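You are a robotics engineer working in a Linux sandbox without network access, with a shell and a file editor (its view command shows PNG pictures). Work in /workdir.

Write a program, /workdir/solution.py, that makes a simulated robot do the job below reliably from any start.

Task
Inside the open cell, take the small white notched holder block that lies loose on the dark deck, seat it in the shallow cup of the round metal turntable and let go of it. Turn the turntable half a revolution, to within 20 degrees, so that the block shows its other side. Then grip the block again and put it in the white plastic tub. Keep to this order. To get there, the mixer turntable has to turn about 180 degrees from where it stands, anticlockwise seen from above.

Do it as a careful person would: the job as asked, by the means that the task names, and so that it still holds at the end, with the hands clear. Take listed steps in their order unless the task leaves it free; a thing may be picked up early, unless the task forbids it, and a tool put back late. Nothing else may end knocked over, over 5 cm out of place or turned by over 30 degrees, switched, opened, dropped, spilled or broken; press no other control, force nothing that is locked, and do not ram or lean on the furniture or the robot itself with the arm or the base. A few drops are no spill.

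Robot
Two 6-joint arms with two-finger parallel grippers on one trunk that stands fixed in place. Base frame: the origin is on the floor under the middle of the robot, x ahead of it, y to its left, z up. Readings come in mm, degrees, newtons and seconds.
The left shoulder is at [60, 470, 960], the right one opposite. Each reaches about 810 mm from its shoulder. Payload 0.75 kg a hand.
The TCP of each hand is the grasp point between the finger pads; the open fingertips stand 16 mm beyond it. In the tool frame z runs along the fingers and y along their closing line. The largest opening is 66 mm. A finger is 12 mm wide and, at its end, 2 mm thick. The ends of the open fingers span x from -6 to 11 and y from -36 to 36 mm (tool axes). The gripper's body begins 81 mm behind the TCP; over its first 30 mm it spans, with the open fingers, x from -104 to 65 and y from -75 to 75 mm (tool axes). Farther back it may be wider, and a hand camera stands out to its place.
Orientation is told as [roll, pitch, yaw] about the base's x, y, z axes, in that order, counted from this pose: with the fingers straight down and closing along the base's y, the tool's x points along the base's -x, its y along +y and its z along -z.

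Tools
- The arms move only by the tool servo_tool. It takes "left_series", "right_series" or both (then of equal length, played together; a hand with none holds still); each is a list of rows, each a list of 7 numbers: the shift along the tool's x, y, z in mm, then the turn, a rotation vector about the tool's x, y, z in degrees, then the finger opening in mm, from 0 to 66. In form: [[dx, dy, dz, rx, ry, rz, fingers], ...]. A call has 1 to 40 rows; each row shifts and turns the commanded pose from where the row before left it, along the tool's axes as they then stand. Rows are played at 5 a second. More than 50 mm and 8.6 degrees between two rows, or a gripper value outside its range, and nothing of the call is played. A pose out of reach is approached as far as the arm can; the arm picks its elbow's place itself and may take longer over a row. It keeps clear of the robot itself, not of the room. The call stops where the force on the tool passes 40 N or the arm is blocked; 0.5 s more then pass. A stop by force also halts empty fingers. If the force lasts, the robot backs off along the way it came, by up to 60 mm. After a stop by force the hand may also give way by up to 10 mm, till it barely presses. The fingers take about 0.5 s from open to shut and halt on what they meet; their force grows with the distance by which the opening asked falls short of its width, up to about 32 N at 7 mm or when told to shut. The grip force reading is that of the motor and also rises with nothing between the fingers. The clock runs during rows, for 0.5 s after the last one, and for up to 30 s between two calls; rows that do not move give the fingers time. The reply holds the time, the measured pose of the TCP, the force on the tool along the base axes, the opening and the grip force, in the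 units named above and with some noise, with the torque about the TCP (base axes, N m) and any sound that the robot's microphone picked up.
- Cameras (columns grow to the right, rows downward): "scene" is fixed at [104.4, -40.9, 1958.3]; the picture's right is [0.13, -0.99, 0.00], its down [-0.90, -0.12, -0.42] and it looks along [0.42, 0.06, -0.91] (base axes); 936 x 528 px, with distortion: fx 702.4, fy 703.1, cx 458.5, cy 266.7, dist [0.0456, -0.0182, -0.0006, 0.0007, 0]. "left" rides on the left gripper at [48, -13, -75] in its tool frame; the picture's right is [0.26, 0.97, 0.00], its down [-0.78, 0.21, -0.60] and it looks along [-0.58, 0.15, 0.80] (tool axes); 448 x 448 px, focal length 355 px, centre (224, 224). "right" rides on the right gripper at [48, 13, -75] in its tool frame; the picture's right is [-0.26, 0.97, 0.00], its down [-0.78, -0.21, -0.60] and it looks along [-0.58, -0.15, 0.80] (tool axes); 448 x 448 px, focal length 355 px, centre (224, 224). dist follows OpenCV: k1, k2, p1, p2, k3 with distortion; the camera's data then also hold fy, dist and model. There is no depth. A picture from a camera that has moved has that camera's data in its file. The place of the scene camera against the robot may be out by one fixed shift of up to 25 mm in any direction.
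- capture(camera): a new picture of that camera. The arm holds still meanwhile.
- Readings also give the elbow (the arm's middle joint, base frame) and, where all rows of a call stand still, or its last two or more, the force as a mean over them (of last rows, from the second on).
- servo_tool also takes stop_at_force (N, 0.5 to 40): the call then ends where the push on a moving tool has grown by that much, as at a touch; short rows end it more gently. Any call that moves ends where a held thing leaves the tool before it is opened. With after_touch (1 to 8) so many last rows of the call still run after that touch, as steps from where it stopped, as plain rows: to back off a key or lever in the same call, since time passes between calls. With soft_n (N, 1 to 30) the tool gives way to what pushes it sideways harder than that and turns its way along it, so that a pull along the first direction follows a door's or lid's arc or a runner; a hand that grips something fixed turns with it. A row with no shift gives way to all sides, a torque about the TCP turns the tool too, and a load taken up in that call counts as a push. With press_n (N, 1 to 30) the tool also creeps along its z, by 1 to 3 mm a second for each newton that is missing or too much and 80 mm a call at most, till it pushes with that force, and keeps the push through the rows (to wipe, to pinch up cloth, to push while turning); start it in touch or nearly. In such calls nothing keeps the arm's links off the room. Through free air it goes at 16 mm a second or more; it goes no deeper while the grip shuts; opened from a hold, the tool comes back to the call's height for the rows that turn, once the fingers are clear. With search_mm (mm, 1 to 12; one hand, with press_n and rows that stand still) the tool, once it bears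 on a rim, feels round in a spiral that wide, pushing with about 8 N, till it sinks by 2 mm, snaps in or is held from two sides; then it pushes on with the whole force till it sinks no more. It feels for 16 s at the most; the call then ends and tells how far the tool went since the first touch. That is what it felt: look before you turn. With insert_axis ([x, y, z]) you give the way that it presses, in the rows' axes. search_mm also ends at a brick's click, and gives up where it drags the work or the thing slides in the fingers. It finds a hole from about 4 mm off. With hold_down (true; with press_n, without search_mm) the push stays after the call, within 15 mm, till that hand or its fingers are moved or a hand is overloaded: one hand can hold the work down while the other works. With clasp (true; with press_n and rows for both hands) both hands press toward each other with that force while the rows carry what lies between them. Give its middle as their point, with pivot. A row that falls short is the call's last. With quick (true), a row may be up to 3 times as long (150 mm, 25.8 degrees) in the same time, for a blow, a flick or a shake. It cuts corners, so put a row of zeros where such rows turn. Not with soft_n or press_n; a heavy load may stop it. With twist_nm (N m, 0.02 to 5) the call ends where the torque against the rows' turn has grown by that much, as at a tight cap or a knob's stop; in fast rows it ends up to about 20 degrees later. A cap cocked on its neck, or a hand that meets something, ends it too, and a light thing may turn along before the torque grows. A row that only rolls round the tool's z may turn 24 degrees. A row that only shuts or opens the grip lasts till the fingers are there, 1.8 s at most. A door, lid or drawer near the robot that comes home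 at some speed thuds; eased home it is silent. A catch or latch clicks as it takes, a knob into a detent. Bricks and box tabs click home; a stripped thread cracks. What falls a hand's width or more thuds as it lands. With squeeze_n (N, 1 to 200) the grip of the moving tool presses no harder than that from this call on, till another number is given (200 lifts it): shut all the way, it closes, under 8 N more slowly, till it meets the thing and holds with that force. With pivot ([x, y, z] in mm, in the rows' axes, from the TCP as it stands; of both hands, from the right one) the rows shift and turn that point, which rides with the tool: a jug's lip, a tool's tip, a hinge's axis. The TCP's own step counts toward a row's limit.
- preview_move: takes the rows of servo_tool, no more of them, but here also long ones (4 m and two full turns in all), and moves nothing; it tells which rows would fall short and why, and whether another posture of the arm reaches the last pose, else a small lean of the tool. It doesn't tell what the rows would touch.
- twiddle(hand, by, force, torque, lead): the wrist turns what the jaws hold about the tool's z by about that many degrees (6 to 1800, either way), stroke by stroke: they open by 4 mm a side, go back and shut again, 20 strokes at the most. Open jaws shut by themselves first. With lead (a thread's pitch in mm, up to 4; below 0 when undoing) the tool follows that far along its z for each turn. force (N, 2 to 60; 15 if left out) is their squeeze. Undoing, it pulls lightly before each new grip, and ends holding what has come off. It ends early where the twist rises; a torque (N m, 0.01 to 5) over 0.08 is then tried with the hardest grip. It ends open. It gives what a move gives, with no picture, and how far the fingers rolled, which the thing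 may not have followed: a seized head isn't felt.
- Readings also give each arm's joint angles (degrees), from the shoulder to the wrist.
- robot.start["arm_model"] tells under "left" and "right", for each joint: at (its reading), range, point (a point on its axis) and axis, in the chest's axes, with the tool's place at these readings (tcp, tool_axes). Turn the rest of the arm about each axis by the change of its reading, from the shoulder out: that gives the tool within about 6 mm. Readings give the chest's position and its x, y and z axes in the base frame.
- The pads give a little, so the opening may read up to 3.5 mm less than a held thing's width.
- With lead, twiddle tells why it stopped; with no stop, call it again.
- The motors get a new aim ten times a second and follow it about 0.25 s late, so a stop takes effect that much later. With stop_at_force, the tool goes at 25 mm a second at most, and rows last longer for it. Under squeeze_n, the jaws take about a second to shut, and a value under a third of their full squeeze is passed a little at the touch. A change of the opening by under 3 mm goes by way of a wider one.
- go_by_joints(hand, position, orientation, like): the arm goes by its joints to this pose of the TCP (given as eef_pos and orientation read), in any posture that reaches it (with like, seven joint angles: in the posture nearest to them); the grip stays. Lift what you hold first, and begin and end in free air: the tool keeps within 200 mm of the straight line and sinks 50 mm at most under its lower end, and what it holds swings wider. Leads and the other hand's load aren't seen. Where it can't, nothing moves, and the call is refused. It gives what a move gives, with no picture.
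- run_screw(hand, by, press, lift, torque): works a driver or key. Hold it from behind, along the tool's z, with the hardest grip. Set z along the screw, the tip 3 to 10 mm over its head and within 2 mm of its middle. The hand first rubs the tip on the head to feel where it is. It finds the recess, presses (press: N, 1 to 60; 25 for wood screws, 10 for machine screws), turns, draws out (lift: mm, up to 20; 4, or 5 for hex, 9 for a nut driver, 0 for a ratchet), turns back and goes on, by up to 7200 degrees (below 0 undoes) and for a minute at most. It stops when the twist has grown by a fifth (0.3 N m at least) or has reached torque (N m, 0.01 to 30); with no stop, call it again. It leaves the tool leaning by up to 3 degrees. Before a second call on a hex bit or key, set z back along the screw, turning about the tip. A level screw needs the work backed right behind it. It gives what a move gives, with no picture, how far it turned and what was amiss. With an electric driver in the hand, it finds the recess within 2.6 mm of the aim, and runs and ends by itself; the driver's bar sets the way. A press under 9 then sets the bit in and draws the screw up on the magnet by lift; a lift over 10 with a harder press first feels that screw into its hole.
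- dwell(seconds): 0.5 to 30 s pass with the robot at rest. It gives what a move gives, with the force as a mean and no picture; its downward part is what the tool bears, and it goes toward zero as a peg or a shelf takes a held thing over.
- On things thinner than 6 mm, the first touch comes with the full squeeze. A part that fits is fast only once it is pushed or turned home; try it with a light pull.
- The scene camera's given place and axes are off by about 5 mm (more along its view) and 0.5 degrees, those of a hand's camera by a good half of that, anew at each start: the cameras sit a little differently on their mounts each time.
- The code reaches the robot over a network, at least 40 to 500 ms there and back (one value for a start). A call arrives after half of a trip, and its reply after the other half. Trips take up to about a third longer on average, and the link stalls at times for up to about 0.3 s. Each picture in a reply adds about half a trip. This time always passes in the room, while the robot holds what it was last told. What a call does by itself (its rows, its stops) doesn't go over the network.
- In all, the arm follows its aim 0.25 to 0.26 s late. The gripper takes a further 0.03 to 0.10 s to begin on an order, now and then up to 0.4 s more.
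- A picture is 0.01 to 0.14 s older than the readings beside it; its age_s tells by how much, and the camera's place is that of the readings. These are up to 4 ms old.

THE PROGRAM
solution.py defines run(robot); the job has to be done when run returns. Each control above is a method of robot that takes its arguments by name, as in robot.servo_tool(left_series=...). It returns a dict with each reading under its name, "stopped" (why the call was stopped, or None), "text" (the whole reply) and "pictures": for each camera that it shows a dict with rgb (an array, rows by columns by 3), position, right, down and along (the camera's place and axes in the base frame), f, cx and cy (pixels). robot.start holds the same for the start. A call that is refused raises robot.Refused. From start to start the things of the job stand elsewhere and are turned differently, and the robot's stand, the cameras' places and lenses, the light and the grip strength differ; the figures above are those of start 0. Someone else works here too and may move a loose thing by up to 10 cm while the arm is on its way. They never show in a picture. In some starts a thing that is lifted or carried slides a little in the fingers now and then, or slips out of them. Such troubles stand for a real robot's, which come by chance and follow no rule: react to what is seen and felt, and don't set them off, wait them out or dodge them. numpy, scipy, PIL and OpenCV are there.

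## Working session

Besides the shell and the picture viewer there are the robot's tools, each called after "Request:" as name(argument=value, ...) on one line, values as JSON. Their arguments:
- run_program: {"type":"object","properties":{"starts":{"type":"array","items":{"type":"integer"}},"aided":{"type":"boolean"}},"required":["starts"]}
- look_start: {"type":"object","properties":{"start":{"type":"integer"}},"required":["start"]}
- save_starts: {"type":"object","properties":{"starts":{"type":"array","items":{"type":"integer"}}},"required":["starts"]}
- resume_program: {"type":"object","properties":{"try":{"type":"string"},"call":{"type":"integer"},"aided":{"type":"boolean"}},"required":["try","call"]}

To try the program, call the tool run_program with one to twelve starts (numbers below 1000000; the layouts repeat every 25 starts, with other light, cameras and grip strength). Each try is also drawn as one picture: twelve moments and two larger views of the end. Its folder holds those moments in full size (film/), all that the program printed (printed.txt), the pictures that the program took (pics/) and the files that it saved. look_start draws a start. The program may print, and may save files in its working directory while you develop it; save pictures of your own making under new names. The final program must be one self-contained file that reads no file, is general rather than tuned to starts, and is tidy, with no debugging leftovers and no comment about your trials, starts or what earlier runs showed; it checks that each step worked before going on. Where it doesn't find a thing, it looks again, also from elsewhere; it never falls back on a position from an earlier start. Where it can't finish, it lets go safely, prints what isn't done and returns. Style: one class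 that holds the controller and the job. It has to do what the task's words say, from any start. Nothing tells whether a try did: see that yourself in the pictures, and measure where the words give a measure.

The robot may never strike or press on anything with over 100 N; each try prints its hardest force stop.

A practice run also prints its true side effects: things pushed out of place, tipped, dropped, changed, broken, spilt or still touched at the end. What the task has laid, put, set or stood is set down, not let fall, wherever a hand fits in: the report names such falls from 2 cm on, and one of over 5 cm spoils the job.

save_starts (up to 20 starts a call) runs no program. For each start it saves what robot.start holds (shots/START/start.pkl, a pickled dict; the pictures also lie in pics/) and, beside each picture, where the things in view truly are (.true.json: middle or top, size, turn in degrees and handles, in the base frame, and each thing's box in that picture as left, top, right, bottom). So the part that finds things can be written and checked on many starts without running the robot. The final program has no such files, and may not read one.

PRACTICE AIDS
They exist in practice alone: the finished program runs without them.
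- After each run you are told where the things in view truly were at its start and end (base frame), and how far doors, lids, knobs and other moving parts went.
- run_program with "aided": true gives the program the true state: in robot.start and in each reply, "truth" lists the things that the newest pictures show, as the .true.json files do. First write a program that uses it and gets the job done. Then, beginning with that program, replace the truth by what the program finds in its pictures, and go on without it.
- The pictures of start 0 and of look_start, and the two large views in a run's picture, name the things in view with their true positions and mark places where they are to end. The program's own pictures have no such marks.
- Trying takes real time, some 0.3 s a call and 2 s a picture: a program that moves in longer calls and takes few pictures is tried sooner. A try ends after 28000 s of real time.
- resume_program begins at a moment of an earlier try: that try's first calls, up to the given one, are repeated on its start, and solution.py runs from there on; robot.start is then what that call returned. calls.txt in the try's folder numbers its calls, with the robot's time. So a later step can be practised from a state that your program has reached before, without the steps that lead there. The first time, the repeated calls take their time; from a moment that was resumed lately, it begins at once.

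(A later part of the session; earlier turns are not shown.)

View /tmp/a.png

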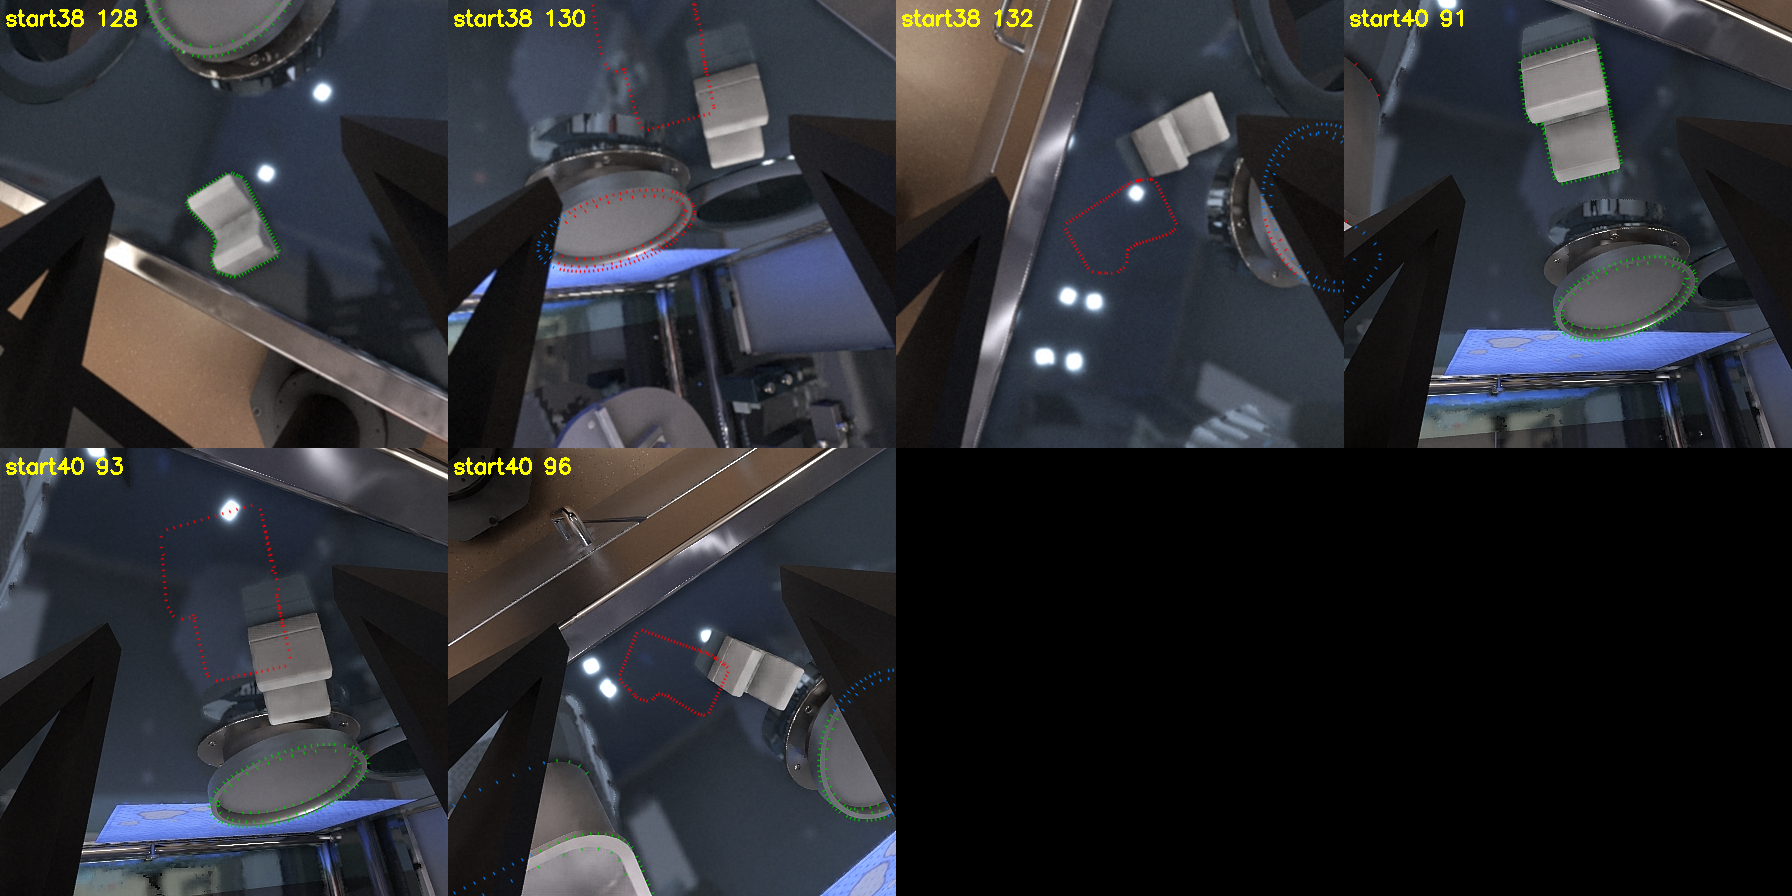

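```bash
cd /workdir && ls && wc -l src/*.py && cat src/a_head.py src/b_kin.py
```

```text
cal.py
cal1.pkl
cal1.py
cal2.pkl
cal2.py
cal3.pkl
cal3.py
cal4.py
crop.py
dev.py
dev_tail.py
ed.py
ev.py
exp1.py
exp2.py
exp3.py
exp4.py
exp_base.py
fing.py
fr.py
geo.py
hb.py
its_block.pkl
its_tub.pkl
job.py
lg.py
mk.py
mont.py
mp.py
off.py
p1.py
pics
rect.py
rp.py
runs
shots
solution.py
src
src_009
src_010
start0
t1.py
t10.py
t11.py
t12.py
t13.py
t14.py
t15.py
t16.py
t17.py
t18.py
t19.py
t2.py
t3.py
t4.py
t5.py
t6.py
t7.py
t8.py
t9.py
tab.py
th.py
tp.py
ts.py
v
  126 src/a_head.py
   43 src/b_kin.py
   82 src/c_shape.py
  358 src/d_see.py
  275 src/e_plan.py
  104 src/f_move.py
  344 src/g_job.py
 1332 total
"""Seat the holder block on the mixer turntable, turn that by half a revolution, put the block in the tub.

Lengths are in mm and angles in degrees. Poses are 4 x 4 matrices; most functions take stacks of them.
"""
import itertools
from contextlib import contextmanager
from functools import partial
from types import SimpleNamespace

import cv2
import numpy as np
from scipy.spatial import ConvexHull
from scipy.spatial.transform import Rotation


def frame(shift=(0, 0, 0), turn=(0, 0, 0)):
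    """Pose from a shift and a rotation vector."""
    shift, turn = np.broadcast_arrays(np.asarray(shift, float), np.asarray(turn, float))
    pose = np.tile(np.eye(4), shift.shape[:-1] + (1, 1))
    pose[..., :3, 3] = shift
    if turn.any():
        turns = Rotation.from_rotvec(np.radians(turn).reshape(-1, 3))
        pose[..., :3, :3] = turns.as_matrix().reshape(shift.shape + (3,))
    return pose


def spin(axis, angle):
    """Pose turned about one coordinate axis."""
    angle = np.radians(angle)
    i, j = (axis + 1) % 3, (axis + 2) % 3
    pose = np.tile(np.eye(4), np.shape(angle) + (1, 1))
    pose[..., i, i] = pose[..., j, j] = np.cos(angle)
    pose[..., j, i] = np.sin(angle)
    pose[..., i, j] = -pose[..., j, i]
    return pose


def inverse(pose):
    result = np.array(pose)
    result[..., :3, :3] = np.swapaxes(pose[..., :3, :3], -1, -2)
    result[..., :3, 3:] = -result[..., :3, :3] @ pose[..., :3, 3:]
    return result


def carry(pose, points):
    """Points of a frame, given in the frame that its pose is told in."""
    return np.asarray(points, float) @ np.swapaxes(pose[..., :3, :3], -1, -2) + pose[..., None, :3, 3]


def step(start, end):
    """Shift and rotation vector that lead from one pose to another, in the axes of the first."""
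    pose = inverse(start) @ end
    turn = Rotation.from_matrix(pose[..., :3, :3].reshape(-1, 3, 3)).as_rotvec()
    return np.concatenate([pose[..., :3, 3], np.degrees(turn).reshape(pose.shape[:-2] + (3,))], -1)


def norm(vectors):
    return np.linalg.norm(vectors, axis=-1)


def unit(vectors):
    return vectors / np.maximum(norm(vectors), 1e-9)[..., None]


def wrap(angle, period=360):
    return (angle + period / 2) % period - period / 2


class Job:
    """The controller (kinematics, seeing, planning, moving) and the job that it does."""

    class Setback(Exception):
        """An attempt went wrong, and another can be made."""

    class Failed(Exception):
        """A step cannot be done."""

    SIDE = {"left": -1, "right": 1}
    SHOULDER = {"left": np.array([60.0, 470, 960]), "right": np.array([60.0, -470, 960])}
    UPPER_ARM, FOREARM, HAND = (60, 0, 300), 300, 199.7
    JOINT_RANGE = np.array([[-175, -104, 2, -175, -105, -175], [175, 70, 178, 175, 126, 175]])
    LEAST_BENDS = np.array([27, 18])  # of elbow and wrist
    JOINT_DOUBT = np.array([1.3, 0.8, 1.0, 3.0, 2.0, 2.6, 0, 0.7, 0.7, 0, 0.7, 0])  # offsets, and bending under weight
    PARKED = {"left": np.array([15.0, -20, 90, 0, 110, 0]), "right": np.array([55.0, -46, 110, 0, 116, 0])}
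    OPEN, AJAR, PINCH = 66, 45, 20
    FORBIDDEN = 100  # a plan that costs this much breaks a hard limit
    DETOUR = 13  # the cost of setting the block down on the deck for a new grasp

    DECK = 900
    CUP_TILT, CUP_HEIGHT = (-1.8, -13.1, 0), 931.8  # of the cup's floor
    RIM_OUTER, RIM_MIDDLE, RIM_INNER, RIM_DEPTH = 68.0, 65.6, 63.2, 11.2
    BLOCK = np.array([60.0, 34.7, 31.2])
    BLOCK_POINTS = np.array([(end * x, y, z) for end in (-1, 1) for y in (-17.35, 0, 17.35)
                             for x, z in ((9, -15.6), (30, -15.6), (30, -5.5), (26.5, 15.6), (18.5, 15.6))])
    UPRIGHT, ON_END, ON_SIDE, UPSIDE_DOWN = RESTS = np.eye(4), spin(1, 99.6), spin(0, 90), spin(0, 180)
    TUB = np.array([168.5, 118.5, 84.6])
    TUB_CORNER, TUB_FLANGE, TUB_TAPER, TUB_FLOOR = 30.6, 7.2, 12.1, 4.0
    FINGER = np.array([(-1.3, 0, 16.2), (8.8, 0, 16.2), (8.7, 1.7, 16.2), (-28, 7.4, -58), (21.7, 0, -41),
                       (27, 6.5, -47), (22, 0, -58), (20, 27, -41), (20, 30, -58), (-28, 28, -58)])
    FRONT, POSTS = -251, (-505, 450)  # the cell's opening, from the cup
    HANDLE = (-270, -520, 1265)  # the shut door's handle lies behind, to the right of and above this
    DOOR_SLOPE = 0.17  # the open door leads away from the left post
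    HOLE, HOLE_RADIUS, RING_RADIUS = (-1.5, 218), 90, 128  # the waste hole, from the cup

    def __init__(self, robot):
        self.robot = robot
        self.random = np.random.default_rng(0)
        self.read, self.width = {}, {}
        self.take_readings(robot.start)
        self.extra_lag = {hand: np.zeros((2, 6)) for hand in self.SIDE}
        self.command, self.mount = {}, {}
        for hand, joints in self.read.items():
            self.command[hand] = self.links(hand, joints - self.lag(hand, joints, 0))[2]
            self.mount[hand] = inverse(self.links(hand, joints)[2]) @ self.camera_pose(robot.start["pictures"][hand])
        self.adrift = set()  # hands whose commanded pose is only roughly known
        self.opening = dict.fromkeys(self.SIDE, self.OPEN)
        self.finger_fits = dict.fromkeys(self.SIDE, 0)
        self.read_at_picture = {}
        self.seen = set()
        self.missed_at = {}
        self.hand = "left"  # the one at work
        self.holder = None  # the one that holds the block
        self.way_out = None  # where the hand goes back to from a narrow place
        self.turned = 0  # the turntable, so far
        self.start_filter()

    # ---------------------------------------------------------------- kinematics

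    def links(self, hand, joints):
        """Poses of upper arm, forearm and tool."""
        q, side = np.moveaxis(np.asarray(joints, float), -1, 0), self.SIDE[hand]
        upper = frame(self.SHOULDER[hand]) @ spin(2, side * q[0]) @ spin(1, q[1])
        fore = upper @ frame(self.UPPER_ARM) @ spin(1, q[2]) @ spin(2, side * q[3])
        wrist = fore @ frame((0, 0, self.FOREARM)) @ spin(1, q[4]) @ spin(2, side * q[5])
        return upper, fore, wrist @ frame((0, 0, self.HAND))

    def joints_for(self, hand, tool):
        """Elbow-up joint angles for a tool pose, and by how much the pose is out of reach."""
        side, upper = self.SIDE[hand], norm(self.UPPER_ARM)
        wrist = tool[..., :3, 3] - self.HAND * tool[..., :3, 2] - self.SHOULDER[hand]
        span = norm(wrist)
        heading = np.degrees(np.arctan2(wrist[..., 1], wrist[..., 0]))
        bend = np.arccos(np.clip((span**2 - upper**2 - self.FOREARM**2) / (2 * upper * self.FOREARM), -1, 1))
        lean = np.arctan2(norm(wrist[..., :2]), wrist[..., 2])
        lean = lean - np.arctan2(self.FOREARM * np.sin(bend), upper + self.FOREARM * np.cos(bend))
        crank = np.arctan2(self.UPPER_ARM[0], self.UPPER_ARM[2])
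        rest = inverse(spin(2, heading) @ spin(1, np.degrees(lean + bend))) @ tool
        angles = [np.radians(side * heading), lean - crank, bend + crank,
                  side * np.arctan2(rest[..., 1, 2], rest[..., 0, 2]),
                  np.arccos(np.clip(rest[..., 2, 2], -1, 1)),
                  side * np.arctan2(rest[..., 2, 1], -rest[..., 2, 0])]
        return np.degrees(np.stack(angles, -1)), np.maximum(span - upper - self.FOREARM, 0)

    @staticmethod
    def gravity_load(joints):
        """Rough share of the weight that each joint bears."""
        q = np.radians(np.moveaxis(joints, -1, 0))
        upper, fore, hand, none = np.sin(q[1] + 0.2), np.sin(q[1] + q[2]), np.sin(q[1] + q[2] + q[4]), 0 * q[0]
        return np.stack([none, 0.55 * upper + 0.35 * fore + 0.1 * hand, 0.8 * fore + 0.2 * hand, none, hand, none], -1)

    def joint_error(self, hand, joints, state=None):
        """What the true joint angles differ by from the motors' readings."""
        error = (self.state if state is None else state)[..., self.slot[hand]]
        return error[..., :6] + error[..., 6:] * self.gravity_load(joints)

    def joints(self, hand):
        """Best estimate of the true joint angles."""
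        return self.read[hand] + self.joint_error(hand, self.read[hand])
```

```bash
cd /workdir && cat src/c_shape.py src/d_see.py
```

```text
    # ---------------------------------------------------------------- shapes

    @staticmethod
    def solid(pieces, spacing):
        """Edge samples (place, direction, normals of the faces left and right) of convex pieces."""
        edges = []
        for hull in map(ConvexHull, pieces):
            normals = hull.equations[:, :3]
            for face, corner in itertools.product(range(len(normals)), range(3)):
                other = hull.neighbors[face, corner]
                if normals[face] @ normals[other] < 0.9999:
                    start, end = hull.points[np.delete(hull.simplices[face], corner)]
                    count = int(round(norm(end - start) / spacing))
                    along = unit(np.cross(normals[face], normals[other]))
                    edges += [(start + (end - start) * (i + 0.5) / count, along, normals[face], normals[other])
                              for i in range(count)]
        return np.array(edges)

    @staticmethod
    def loop(length, width, corner, height, spacing):
        """Points and outward normals round a level rectangle with round corners."""
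        points, normals = [], []
        centres = np.array([(1, 1), (-1, 1), (-1, -1), (1, -1)]) * (length / 2 - corner, width / 2 - corner)
        for k, centre in enumerate(centres):
            count = int(np.ceil(np.pi / 2 * corner / spacing))
            straight = centres[(k + 1) % 4] - centre
            places = [(centre, k + (i + 0.5) / count) for i in range(count)]
            count = int(norm(straight) / spacing)
            places += [(centre + straight * (i + 0.5) / count, k + 1) for i in range(count)]
            for origin, quarters in places:
                normals.append(spin(2, 90 * quarters)[:3, 0])
                points.append(np.append(origin, height) + corner * normals[-1])
        return np.array(points), np.array(normals)

    @staticmethod
    def border(points, outward, behind=(0, 0, -1), face=(0, 0, 1)):
        """Edge samples round a face that looks brighter than what lies outward of it."""
        return np.stack(np.broadcast_arrays(points, np.cross(face, outward), face, behind), 1)

    def block_shape(self):
        """A plate with two trapezoid ridges; the pieces are shrunk by the radius of their round edges."""
        radius, plate = 0.85, 10.15
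        length, width, height = self.BLOCK / 2 - radius
        level = plate - height - 2 * radius
        profile = [(4.25, level), (length, level), (18.75, height), (25.6, height)]
        pieces = [list(itertools.product((-length, length), (-width, width), (-height, level)))]
        pieces += [[(end * u, v, w) for u, w in profile for v in (-width, width)] for end in (-1, 1)]
        return SimpleNamespace(edges=self.solid(pieces, 2.5), radius=radius, blur=2.0,
                               hulls=[ConvexHull(piece).equations for piece in pieces])

    def cup_shape(self):
        """Both edges of the rim and the edge of the floor, about the middle of the floor."""
        size = 2 * self.RIM_OUTER
        outer, out = self.loop(size, size, self.RIM_OUTER, self.RIM_DEPTH, 5)
        floor = out * self.RIM_INNER
        edges = [self.border(outer, out), self.border(floor + (0, 0, self.RIM_DEPTH), -out)[::2],
                 self.border(floor, out, behind=out + (0, 0, 0.3))[::2]]
        body = np.vstack([outer[::5], outer[::5] - (0, 0, 25)])
        return SimpleNamespace(edges=np.vstack(edges), radius=0, blur=2.0, hulls=[ConvexHull(body).equations])

    def tub_shape(self):
        """Both edges of the flange and the foot, about the middle of the underside."""
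        length, width, height = self.TUB
        outer, out = self.loop(length, width, self.TUB_CORNER, height, 4)
        foot, wall = self.loop(length - 2 * self.TUB_TAPER, width - 2 * self.TUB_TAPER, 26, 1.7, 10)
        edges = [self.border(outer, out), self.border(outer - self.TUB_FLANGE * out, -out)[::3],
                 self.border(foot, (0, 0, -1), face=unit(wall - (0, 0, 0.2)))]
        body = np.vstack([outer[::3], foot[::3]])
        mouth = (outer - self.TUB_FLANGE * out)[::3]
        return SimpleNamespace(edges=np.vstack(edges), radius=0, blur=3.0, hulls=[ConvexHull(body).equations],
                               mouth=ConvexHull(np.vstack([mouth, mouth + (0, 0, 0.5)])).equations)

    def finger_shape(self):
        """The outline of the open fingers as the hand's camera sees it."""
        lines = [((8.3, 0, 16.2), (-0.7, 0, 16.2), 8), ((-1.6, 0.1, 15.2), (-19.8, 5.1, -35), 22),
                 ((16.8, 19.9, -25), (8.9, 2.1, 15.2), 18)]
        edges = []
        for side, (start, end, count) in itertools.product((-1, 1), lines):
            points = (np.linspace(start, end, count) + (0, self.OPEN / 2, 0)) * (1, side, 1)
            edges += [(point, side * unit(points[0] - points[-1]), (0, 0, -1), (0, 0, 1)) for point in points]
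        return SimpleNamespace(edges=np.array(edges), radius=0, blur=0.5, hulls=[])

    # ---------------------------------------------------------------- seeing

    def start_filter(self):
        """One Kalman filter holds the errors of the arms and cameras and the poses of the things."""
        mount = [2.0, 2.0, 3.0, 0.4, 0.4, 0.4]
        spread = {"left": self.JOINT_DOUBT, "right": self.JOINT_DOUBT, "left camera": mount, "right camera": mount,
                  "scene camera": [14, 14, 14, 0.6, 0.6, 0.6],
                  "picture": [0] * 6, "cup": [0] * 6, "tub": [0] * 6, "block": [0] * 6}
        ends = np.cumsum([len(values) for values in spread.values()])
        self.slot = {name: slice(end - len(spread[name]), end) for name, end in zip(spread, ends)}
        self.state = np.zeros(ends[-1])
        self.covariance = np.diag(np.concatenate(list(spread.values())) ** 2.0)
        self.anchor = {}
        self.shape = {"cup": self.cup_shape(), "tub": self.tub_shape(), "block": self.block_shape(),
                      "fingers": self.finger_shape()}

    def reset(self, name, spread):
        slot = self.slot[name]
        self.state[slot] = self.covariance[slot] = self.covariance[:, slot] = 0
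        self.covariance[slot, slot] = np.diag(np.square(spread))

    def loosen(self, name, spread):
        index = self.slot[name].start + np.arange(len(spread))
        self.covariance[index, index] += np.square(spread)

    def attach(self, name, parent, pose, spread):
        """Take a thing to lie at about this pose in the frame of its parent."""
        self.anchor[name] = parent, pose
        self.reset(name, spread)

    def local_pose(self, name, state=None):
        change, pose = (self.state if state is None else state)[..., self.slot[name]], self.anchor[name][1]
        turn = spin(2, change[..., 5]) @ spin(1, change[..., 4]) @ spin(0, change[..., 3])
        return frame(pose[:3, 3] + change[..., :3]) @ turn @ frame(-pose[:3, 3]) @ pose

    def pose(self, name, state=None):
        """Best estimate of the pose of a hand or a thing in the base frame."""
        if name == "base":
            return np.eye(4)
        if name in self.SIDE:
            return self.links(name, self.read[name] + self.joint_error(name, self.read[name], state))[2]
        return self.pose(self.anchor[name][0], state) @ self.local_pose(name, state)

    @staticmethod
    def camera_pose(picture):
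        pose = frame(picture["position"])
        axes = np.array([picture["right"], picture["down"], picture["along"]], float).T
        pose[:3, :3] = Rotation.from_matrix(axes).as_matrix()
        return pose

    def view_of(self, camera, picture):
        """Prepare a picture for fitting."""
        given = self.camera_pose(picture)
        grey = picture["rgb"].astype(np.float32).mean(2)
        view = SimpleNamespace(camera=camera, picture=picture, given=given, slopes={}, found=set(),
                               grey=cv2.GaussianBlur(grey, (0, 0), 0.7), free=np.ones(grey.shape, np.uint8))
        if camera in self.SIDE:
            joints = self.joints_for(camera, given @ inverse(self.mount[camera]))[0]
            travelled = norm(joints - self.read_at_picture.get(camera, joints))
            self.loosen(camera, 0.004 * np.sqrt(travelled) * np.array([1, 2, 2, 4, 4, 4]))
            self.read[camera] = self.read_at_picture[camera] = joints
        self.reset("picture", [0.3, 0.3, 0.3, 0.1, 0.1, 0.1])
        return view

    def eye(self, view, state):
        """Best estimate of the camera's pose."""
        error = state[..., self.slot[view.camera + " camera"]] + state[..., self.slot["picture"]]
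        place = self.pose(view.camera, state) @ self.mount[view.camera] if view.camera in self.SIDE else view.given
        return place @ frame(error[..., :3], error[..., 3:])

    @staticmethod
    def project(view, points):
        picture = view.picture
        flat = points[..., :2] / np.maximum(points[..., 2:], 1)
        k1, k2 = picture.get("dist", (0, 0))[:2]
        square = np.minimum((flat**2).sum(-1, keepdims=True), 1)
        focal = picture["f"], picture.get("fy", picture["f"])
        return flat * (1 + k1 * square + k2 * square**2) * focal + (picture["cx"], picture["cy"])

    def mask_fingers(self, view):
        to_camera = inverse(self.eye(view, self.state)) @ self.pose(view.camera)
        for side in (-1, 1):
            corners = (self.FINGER + (0, self.width[view.camera] / 2, 0)) * (1, side, 1)
            pixels = self.project(view, carry(to_camera, corners))
            cv2.fillConvexPoly(view.free, cv2.convexHull(pixels.round().astype(np.int32)), 0)
        view.free = cv2.erode(view.free, np.ones((9, 9), np.uint8))

    def mask_arms(self, view):
        for hand in self.SIDE:
            centres, radii = self.arm_spheres(hand, self.joints(hand), self.width[hand])
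            centres = carry(inverse(self.eye(view, self.state)), centres)
            for centre, radius in zip(centres, radii):
                if centre[2] > 200:
                    pixel = self.project(view, centre).round().astype(int).tolist()
                    cv2.circle(view.free, pixel, int(max(radius - 8, 8) * view.picture["f"] / centre[2]), 0, -1)

    @staticmethod
    def pierces(eye, points, hull, grow, reach):
        """Whether the rays from the eye through the points meet a convex hull within reach times their length."""
        start = hull[:, :3] @ eye + hull[:, 3] - grow
        rate = (points - eye) @ hull[:, :3].T
        meet = -start / np.where(abs(rate) < 1e-9, 1e-9, rate)
        enter = np.where(rate < -1e-9, meet, 0).max(1)
        return enter < np.minimum(np.where(rate < -1e-9, np.inf, meet).min(1), reach)

    def outline(self, view, name, state):
        """Points spread evenly along a thing's outline in a picture.

        Gives their own coordinates, their pixels, normals that point to the dark side, and which of them show.
        """
        shape = self.shape[name]
        eye_pose, pose = self.eye(view, state), self.pose(self.shape_parent(view, name), state)
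        to_camera, eye = inverse(eye_pose) @ pose, (inverse(pose) @ eye_pose)[:3, 3]
        points, along = shape.edges[:, 0], shape.edges[:, 1]
        facing = np.einsum("nij,nj->ni", shape.edges[:, 2:], eye - points)
        outward = np.cross(along, unit(eye - points))
        keep = (facing[:, 0] > 0) & (facing[:, 1] < 0) & (carry(to_camera, points)[:, 2] > 20)
        keep &= 1.2 * norm(outward) > 0.618 * np.arange(len(points)) % 1  # fewer points on a foreshortened edge
        outward = unit(outward)
        points = points + shape.radius * outward
        for hull in shape.hulls if name == "block" else ():
            keep[keep] = ~self.pierces(eye, (points + 0.4 * outward)[keep], hull, shape.radius * 0.5, np.inf)
        points, along = points[keep], along[keep]
        pixels = self.project(view, carry(to_camera, points))
        tangent = unit(self.project(view, carry(to_camera, points + 0.1 * along)) - pixels)
        shown = self.sample(view.free, pixels[None])[0] > 0 if len(points) else np.zeros(0, bool)
        in_hand = name == "fingers" or self.anchor[name][0] in self.SIDE
        for other in () if in_hand else self.seen - {name}:
            to_other = inverse(self.pose(other, state)) @ pose
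            rays = carry(to_other, [eye])[0], carry(to_other, points)
            if (name, other) == ("block", "tub") and self.anchor[name][0] == other:
                shown &= self.pierces(*rays, self.shape[other].mouth, 0, 1)
            elif (name, other) != ("block", "cup"):
                for hull in self.shape[other].hulls:
                    shown &= ~self.pierces(*rays, hull, 2.5, 0.97)
        return points, pixels, tangent[:, ::-1] * (-1, 1), shown

    @staticmethod
    def shape_parent(view, name):
        return view.camera if name == "fingers" else name

    @staticmethod
    def sample(image, pixels, outside=0.0):
        pixels = pixels.astype(np.float32)
        return cv2.remap(image, pixels[..., 0], pixels[..., 1], cv2.INTER_LINEAR, borderValue=outside)

    def contrast(self, name, fall):
        """What a fall in brightness across an outline counts. Off the dark deck the block may be the darker side."""
        return np.maximum(fall, -0.8 * fall) if name == "block" and self.anchor[name][0] != "base" else fall

    def find_edges(self, view, name, pixels, normals, reach):
        """Offsets along the normals to the nearest strong edges, NaN where there is none, and their contrast."""
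        offsets = np.arange(-reach - 1, reach + 1.01, 0.5)
        line = pixels[:, None] + normals[:, None] * offsets[:, None]
        aside = 1.3 * normals[:, None, ::-1] * (-1, 1)
        profile = sum(self.sample(view.grey, line + k * aside, np.nan) for k in (-1, 0, 1)) / 3
        fall, offsets = self.contrast(name, np.nan_to_num(profile[:, :-2] - profile[:, 2:])), offsets[1:-1]
        peak = (fall[:, 1:-1] >= fall[:, :-2]) & (fall[:, 1:-1] >= fall[:, 2:]) & (fall[:, 1:-1] > 2)
        best = np.argmax(peak * np.sqrt(abs(fall[:, 1:-1])) * np.exp(-0.7 * (offsets[1:-1] / reach) ** 2), 1)
        before, at, after = (fall[np.arange(len(best)), best + k] for k in range(3))
        found = offsets[best + 1] + 0.25 * (before - after) / np.minimum(before - 2 * at + after, -1e-6)
        return np.where(peak.any(1), found, np.nan), at

    def linearise(self, view, name, state, points):
        """Pixels of the points, and their derivatives by the state."""
        states = state + np.vstack([np.zeros(len(state)), 0.01 * np.eye(len(state))])
        to_camera = inverse(self.eye(view, states)) @ self.pose(self.shape_parent(view, name), states)
        pixels = self.project(view, carry(to_camera, points))
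        return pixels[0], np.moveaxis(pixels[1:] - pixels[0], 0, -1) / 0.01

    def correct(self, state, slopes, misses, weights):
        """One step of the iterated Kalman update, taken from this state."""
        weighted = slopes.T * weights
        covariance = np.linalg.solve(np.eye(len(state)) + self.covariance @ weighted @ slopes, self.covariance)
        return self.state + covariance @ weighted @ (misses + slopes @ (state - self.state)), covariance

    def fit(self, view, name, state, shift, blur):
        """Fit the outline of a thing to the edges of a picture, from a guess and a shift of its image."""
        points, pixels = self.outline(view, name, state)[:2]
        aim = pixels + shift
        for _ in range(3):
            pixels, slopes = self.linearise(view, name, state, points)
            state = self.correct(state, slopes.reshape(-1, len(state)), (aim - pixels).ravel(), 1 / len(points))[0]
        for reach in (3 + 2 * blur, 3 + 2 * blur, 3 + blur, 3 + blur / 2, 3, 2.5, 2.5):
            points, pixels, normals, shown = self.outline(view, name, state)
            if shown.sum() < 10:
                return None
            points, pixels, normals = points[shown], pixels[shown], normals[shown]
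            misses, contrast = self.find_edges(view, name, pixels, normals, reach)
            found = np.isfinite(misses)
            misses = np.nan_to_num(misses)
            slopes = np.einsum("ni,nij->nj", normals, self.linearise(view, name, state, points)[1])
            new, left = state, misses
            for _ in range(4):
                weights = found / (1 + (4 * left / reach) ** 2) * min(1, 30 / len(points)) / 0.5**2
                new, covariance = self.correct(state, slopes, misses, weights)
                left = misses - slopes @ (new - state)
            state = new
        good = found & (abs(left) < max(1.2, 0.4 * self.scale(view, name, state))) & (contrast > 0.15 * np.median(contrast))
        change = state - self.state
        surprise = change @ np.linalg.solve(self.covariance + 1e-9 * np.eye(len(state)), change)
        return SimpleNamespace(
            state=state, covariance=(covariance + covariance.T) / 2, anchor=dict(self.anchor),
            share=good.mean(), shown=shown.mean(), count=good.sum(), surprise=surprise,
            merit=good.mean() * shown.mean() ** 0.15 - surprise / 300)

    def scale(self, view, name, state):
        """Pixels per mm at a thing."""
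        depth = (inverse(self.eye(view, state)) @ self.pose(self.shape_parent(view, name), state))[2, 3]
        return view.picture["f"] / max(depth, 80)

    def match(self, view, name, state, radius):
        """Best shift of a thing's outline within a radius in the picture: its score, the shift and the blur used."""
        points, pixels, normals = self.outline(view, name, state)[:3]
        if len(points) < 10:
            return -1, None, None
        scale = self.scale(view, name, state)
        blur = 2 ** np.clip(np.round(2 * np.log2(self.shape[name].blur * scale)) / 2, 0, 2.5)
        if blur not in view.slopes:
            smooth = cv2.GaussianBlur(view.grey, (0, 0), blur)
            slope = np.dstack([cv2.Sobel(smooth, cv2.CV_32F, 1, 0), cv2.Sobel(smooth, cv2.CV_32F, 0, 1)]) * blur / 8
            view.slopes[blur] = (slope * view.free[..., None] / (norm(slope)[..., None] + 8)).astype(np.float32)
        count = min(int(radius * scale / blur) + 1, 30)
        shifts = blur * (np.indices((2 * count + 1,) * 2).reshape(2, -1).T - count)
        some = slice(None, None, 1 + len(points) // 70)
        slope = self.sample(view.slopes[blur], pixels[some] + shifts[:, None])
        fall = self.contrast(name, -np.einsum("snk,nk->sn", slope, normals[some]))
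        scores = (fall * abs(fall) / (norm(slope) + 1e-3)).mean(1)
        return scores.max(), shifts[scores.argmax()], blur

    def best_fit(self, view, name, changes, radius, tries=4):
        """Best sound fit from guesses that differ from the belief by these changes; None if there is none."""
        slot = self.slot[view.camera + " camera" if name == "fingers" else name]
        matches = []
        for change in changes:
            state = self.state.copy()
            state[slot] += change
            matches.append((*self.match(view, name, state, radius), state))
        matches.sort(key=lambda match: -match[0])
        best = None
        for score, shift, blur, state in matches[:tries]:
            fit = self.fit(view, name, state, shift, blur) if score > 0.06 else None
            if fit and fit.share > 0.62 and fit.shown > 0.3 and fit.count >= 20 and fit.surprise < 30:
                best = fit if best is None or fit.merit > best.merit else best
                if fit.merit > 0.85:
                    break
        return best

    @contextmanager
    def supposing(self):
        """Changes of the belief in here are for trial only."""
        kept = self.state.copy(), self.covariance.copy(), dict(self.anchor)
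        yield
        self.state, self.covariance, self.anchor = kept

    def accept(self, view, name, fit):
        self.state, self.covariance, self.anchor = fit.state, fit.covariance, fit.anchor
        view.found.add(name)
        if name != "fingers":
            self.seen.add(name)

    def points_in_sight(self, view, name):
        return self.outline(view, name, self.state)[3].sum()

    def in_sight(self, view, name):
        return self.points_in_sight(view, name) >= 14

    def follow(self, view, name):
        """Look for a thing where it is believed to be. The less sure that place is, the more must show and agree."""
        pixels, slopes = self.linearise(view, name, self.state, np.zeros((1, 3)))
        doubt = np.sqrt(np.trace(slopes[0] @ self.covariance @ slopes[0].T)) / self.scale(view, name, self.state)
        share, shown = np.interp(doubt, (1, 8), (0.5, 0.68)), np.interp(doubt, (6, 12), (0, 0.5))
        fits = self.fit(view, name, self.state, 0, 1.5), self.best_fit(view, name, [0], 2 + 2.5 * doubt)
        fits = [fit for fit in fits if fit and fit.share > share and fit.shown > shown and fit.surprise < 30]
        fit = max(fits, key=lambda fit: fit.merit, default=None)
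        if view.camera in self.SIDE and not (fit and fit.share > 0.88):
            other = self.second_guess(view, name)
            if other and other.surprise < 10 and other.merit > max(0.68, fit.merit + 0.1 if fit else 0):
                fit = other
        if fit:
            self.accept(view, name, fit)

    def second_guess(self, view, name):
        """The best fit if the block has slid a little, or if the arm is less well known than it seems."""
        changes = [0]
        with self.supposing():
            if name != "block":
                self.loosen(view.camera, 0.3 * self.JOINT_DOUBT)
            elif self.holder:
                self.loosen(name, (3, 0, 3, 0, 6, 0))
                changes = np.outer(np.arange(-16, 17, 4), np.eye(6)[4])
            else:
                self.loosen(name, (3, 3, 0.5, 0, 0, 4))
            return self.best_fit(view, name, changes, 8)

    def examine(self, camera, picture):
        """Update the belief from a picture."""
        view = self.view_of(camera, picture)
        if camera in self.SIDE:
            if self.finger_fits[camera] < 2 and self.width[camera] > self.OPEN - 0.5:
                fit = self.best_fit(view, "fingers", np.outer((0, -5, 5), np.eye(6)[2]), 8)
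                if fit and fit.share > 0.72:
                    self.accept(view, "fingers", fit)
                    self.finger_fits[camera] += 1
            self.mask_fingers(view)
        else:
            self.mask_arms(view)
        weight = {name: self.points_in_sight(view, name) for name in sorted(self.seen)}
        if "block" in weight:  # it is hard to make out against the cup or the tub, but fixed in the hand
            weight["block"] *= 100 if self.holder else 1 if self.anchor["block"][0] == "base" else 0.2
        for name in sorted(weight, key=weight.get, reverse=True):
            if self.in_sight(view, name):
                self.follow(view, name)
        return view

    def look(self, camera):
        return self.examine(camera, self.robot.capture(camera=camera)["pictures"][camera])

    def whereabouts(self, name, tumbled):
        """Where a thing can be: its parent, its pose in the middle of that area, the area's half sizes, its yaws."""
        if name == "cup":
            return [("base", frame((600, 100, self.CUP_HEIGHT), self.CUP_TILT), (280, 420), [0])]
        middle = self.pose("cup")[:3, 3] * (1, 1, 0) + (0, 0, self.DECK)
        if name == "tub":
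            return [("base", frame(middle), (210, 490), range(0, 180, 12))]
        grounds = [("cup", (0, 0, 0), (0, 0)), ("base", middle, (210, 490))]
        if tumbled and "tub" in self.seen:
            grounds.append(("tub", (0, 0, self.TUB_FLOOR), (35, 0)))
        return [(parent, frame(ground) @ frame((0, 0, self.height(rest))) @ rest, area,
                 range(0, 180 if abs(rest[2, 2]) > 0.5 else 360, 12))
                for rest in (self.RESTS if tumbled else [self.UPRIGHT]) for parent, ground, area in grounds]

    def search(self, view, name, tumbled=False):
        """Look for a thing all over a picture. A block that has tumbled may lie on any side, and not quite flat."""
        spread = (300, 300, 0.8, 0.3, 0.3, 0) if name == "cup" else (300, 300, 0.4, 0.3, 0.3, 300)
        if name == "block" and tumbled:
            spread = (300, 300, 2.5, 5, 5, 300)
        best = None
        for parent, pose, area, yaws in self.whereabouts(name, tumbled):
            spots = np.array(list(itertools.product(*(np.arange(-half, half + 1, 70) for half in area), [0])))
            seen_at = carry(inverse(self.eye(view, self.state)) @ self.pose(parent), spots + pose[:3, 3])
            off_middle = abs(self.project(view, seen_at) / view.grey.shape[::-1] - 0.5).max(1)
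            spots = spots[(off_middle < 0.55) & (seen_at[:, 2] > 50)]
            changes = [(x, y, 0, 0, 0, yaw) for x, y, _ in spots for yaw in yaws]
            with self.supposing():
                self.attach(name, parent, pose, spread)
                fit = self.best_fit(view, name, changes, 40, 8)
            if not fit or fit.shown < 0.5 or (abs(fit.state[self.slot[name]][:2]) > np.add(area, 45)).any():
                continue
            least = 0.8 if (name, parent) == ("block", "base") else 0.68  # on the dark deck the block shows well
            if fit.merit > max(least, best.merit + 0.02 if best else 0):
                best = fit
                if fit.merit > 0.96:
                    break
        if best:
            self.accept(view, name, best)
        return best is not None
```

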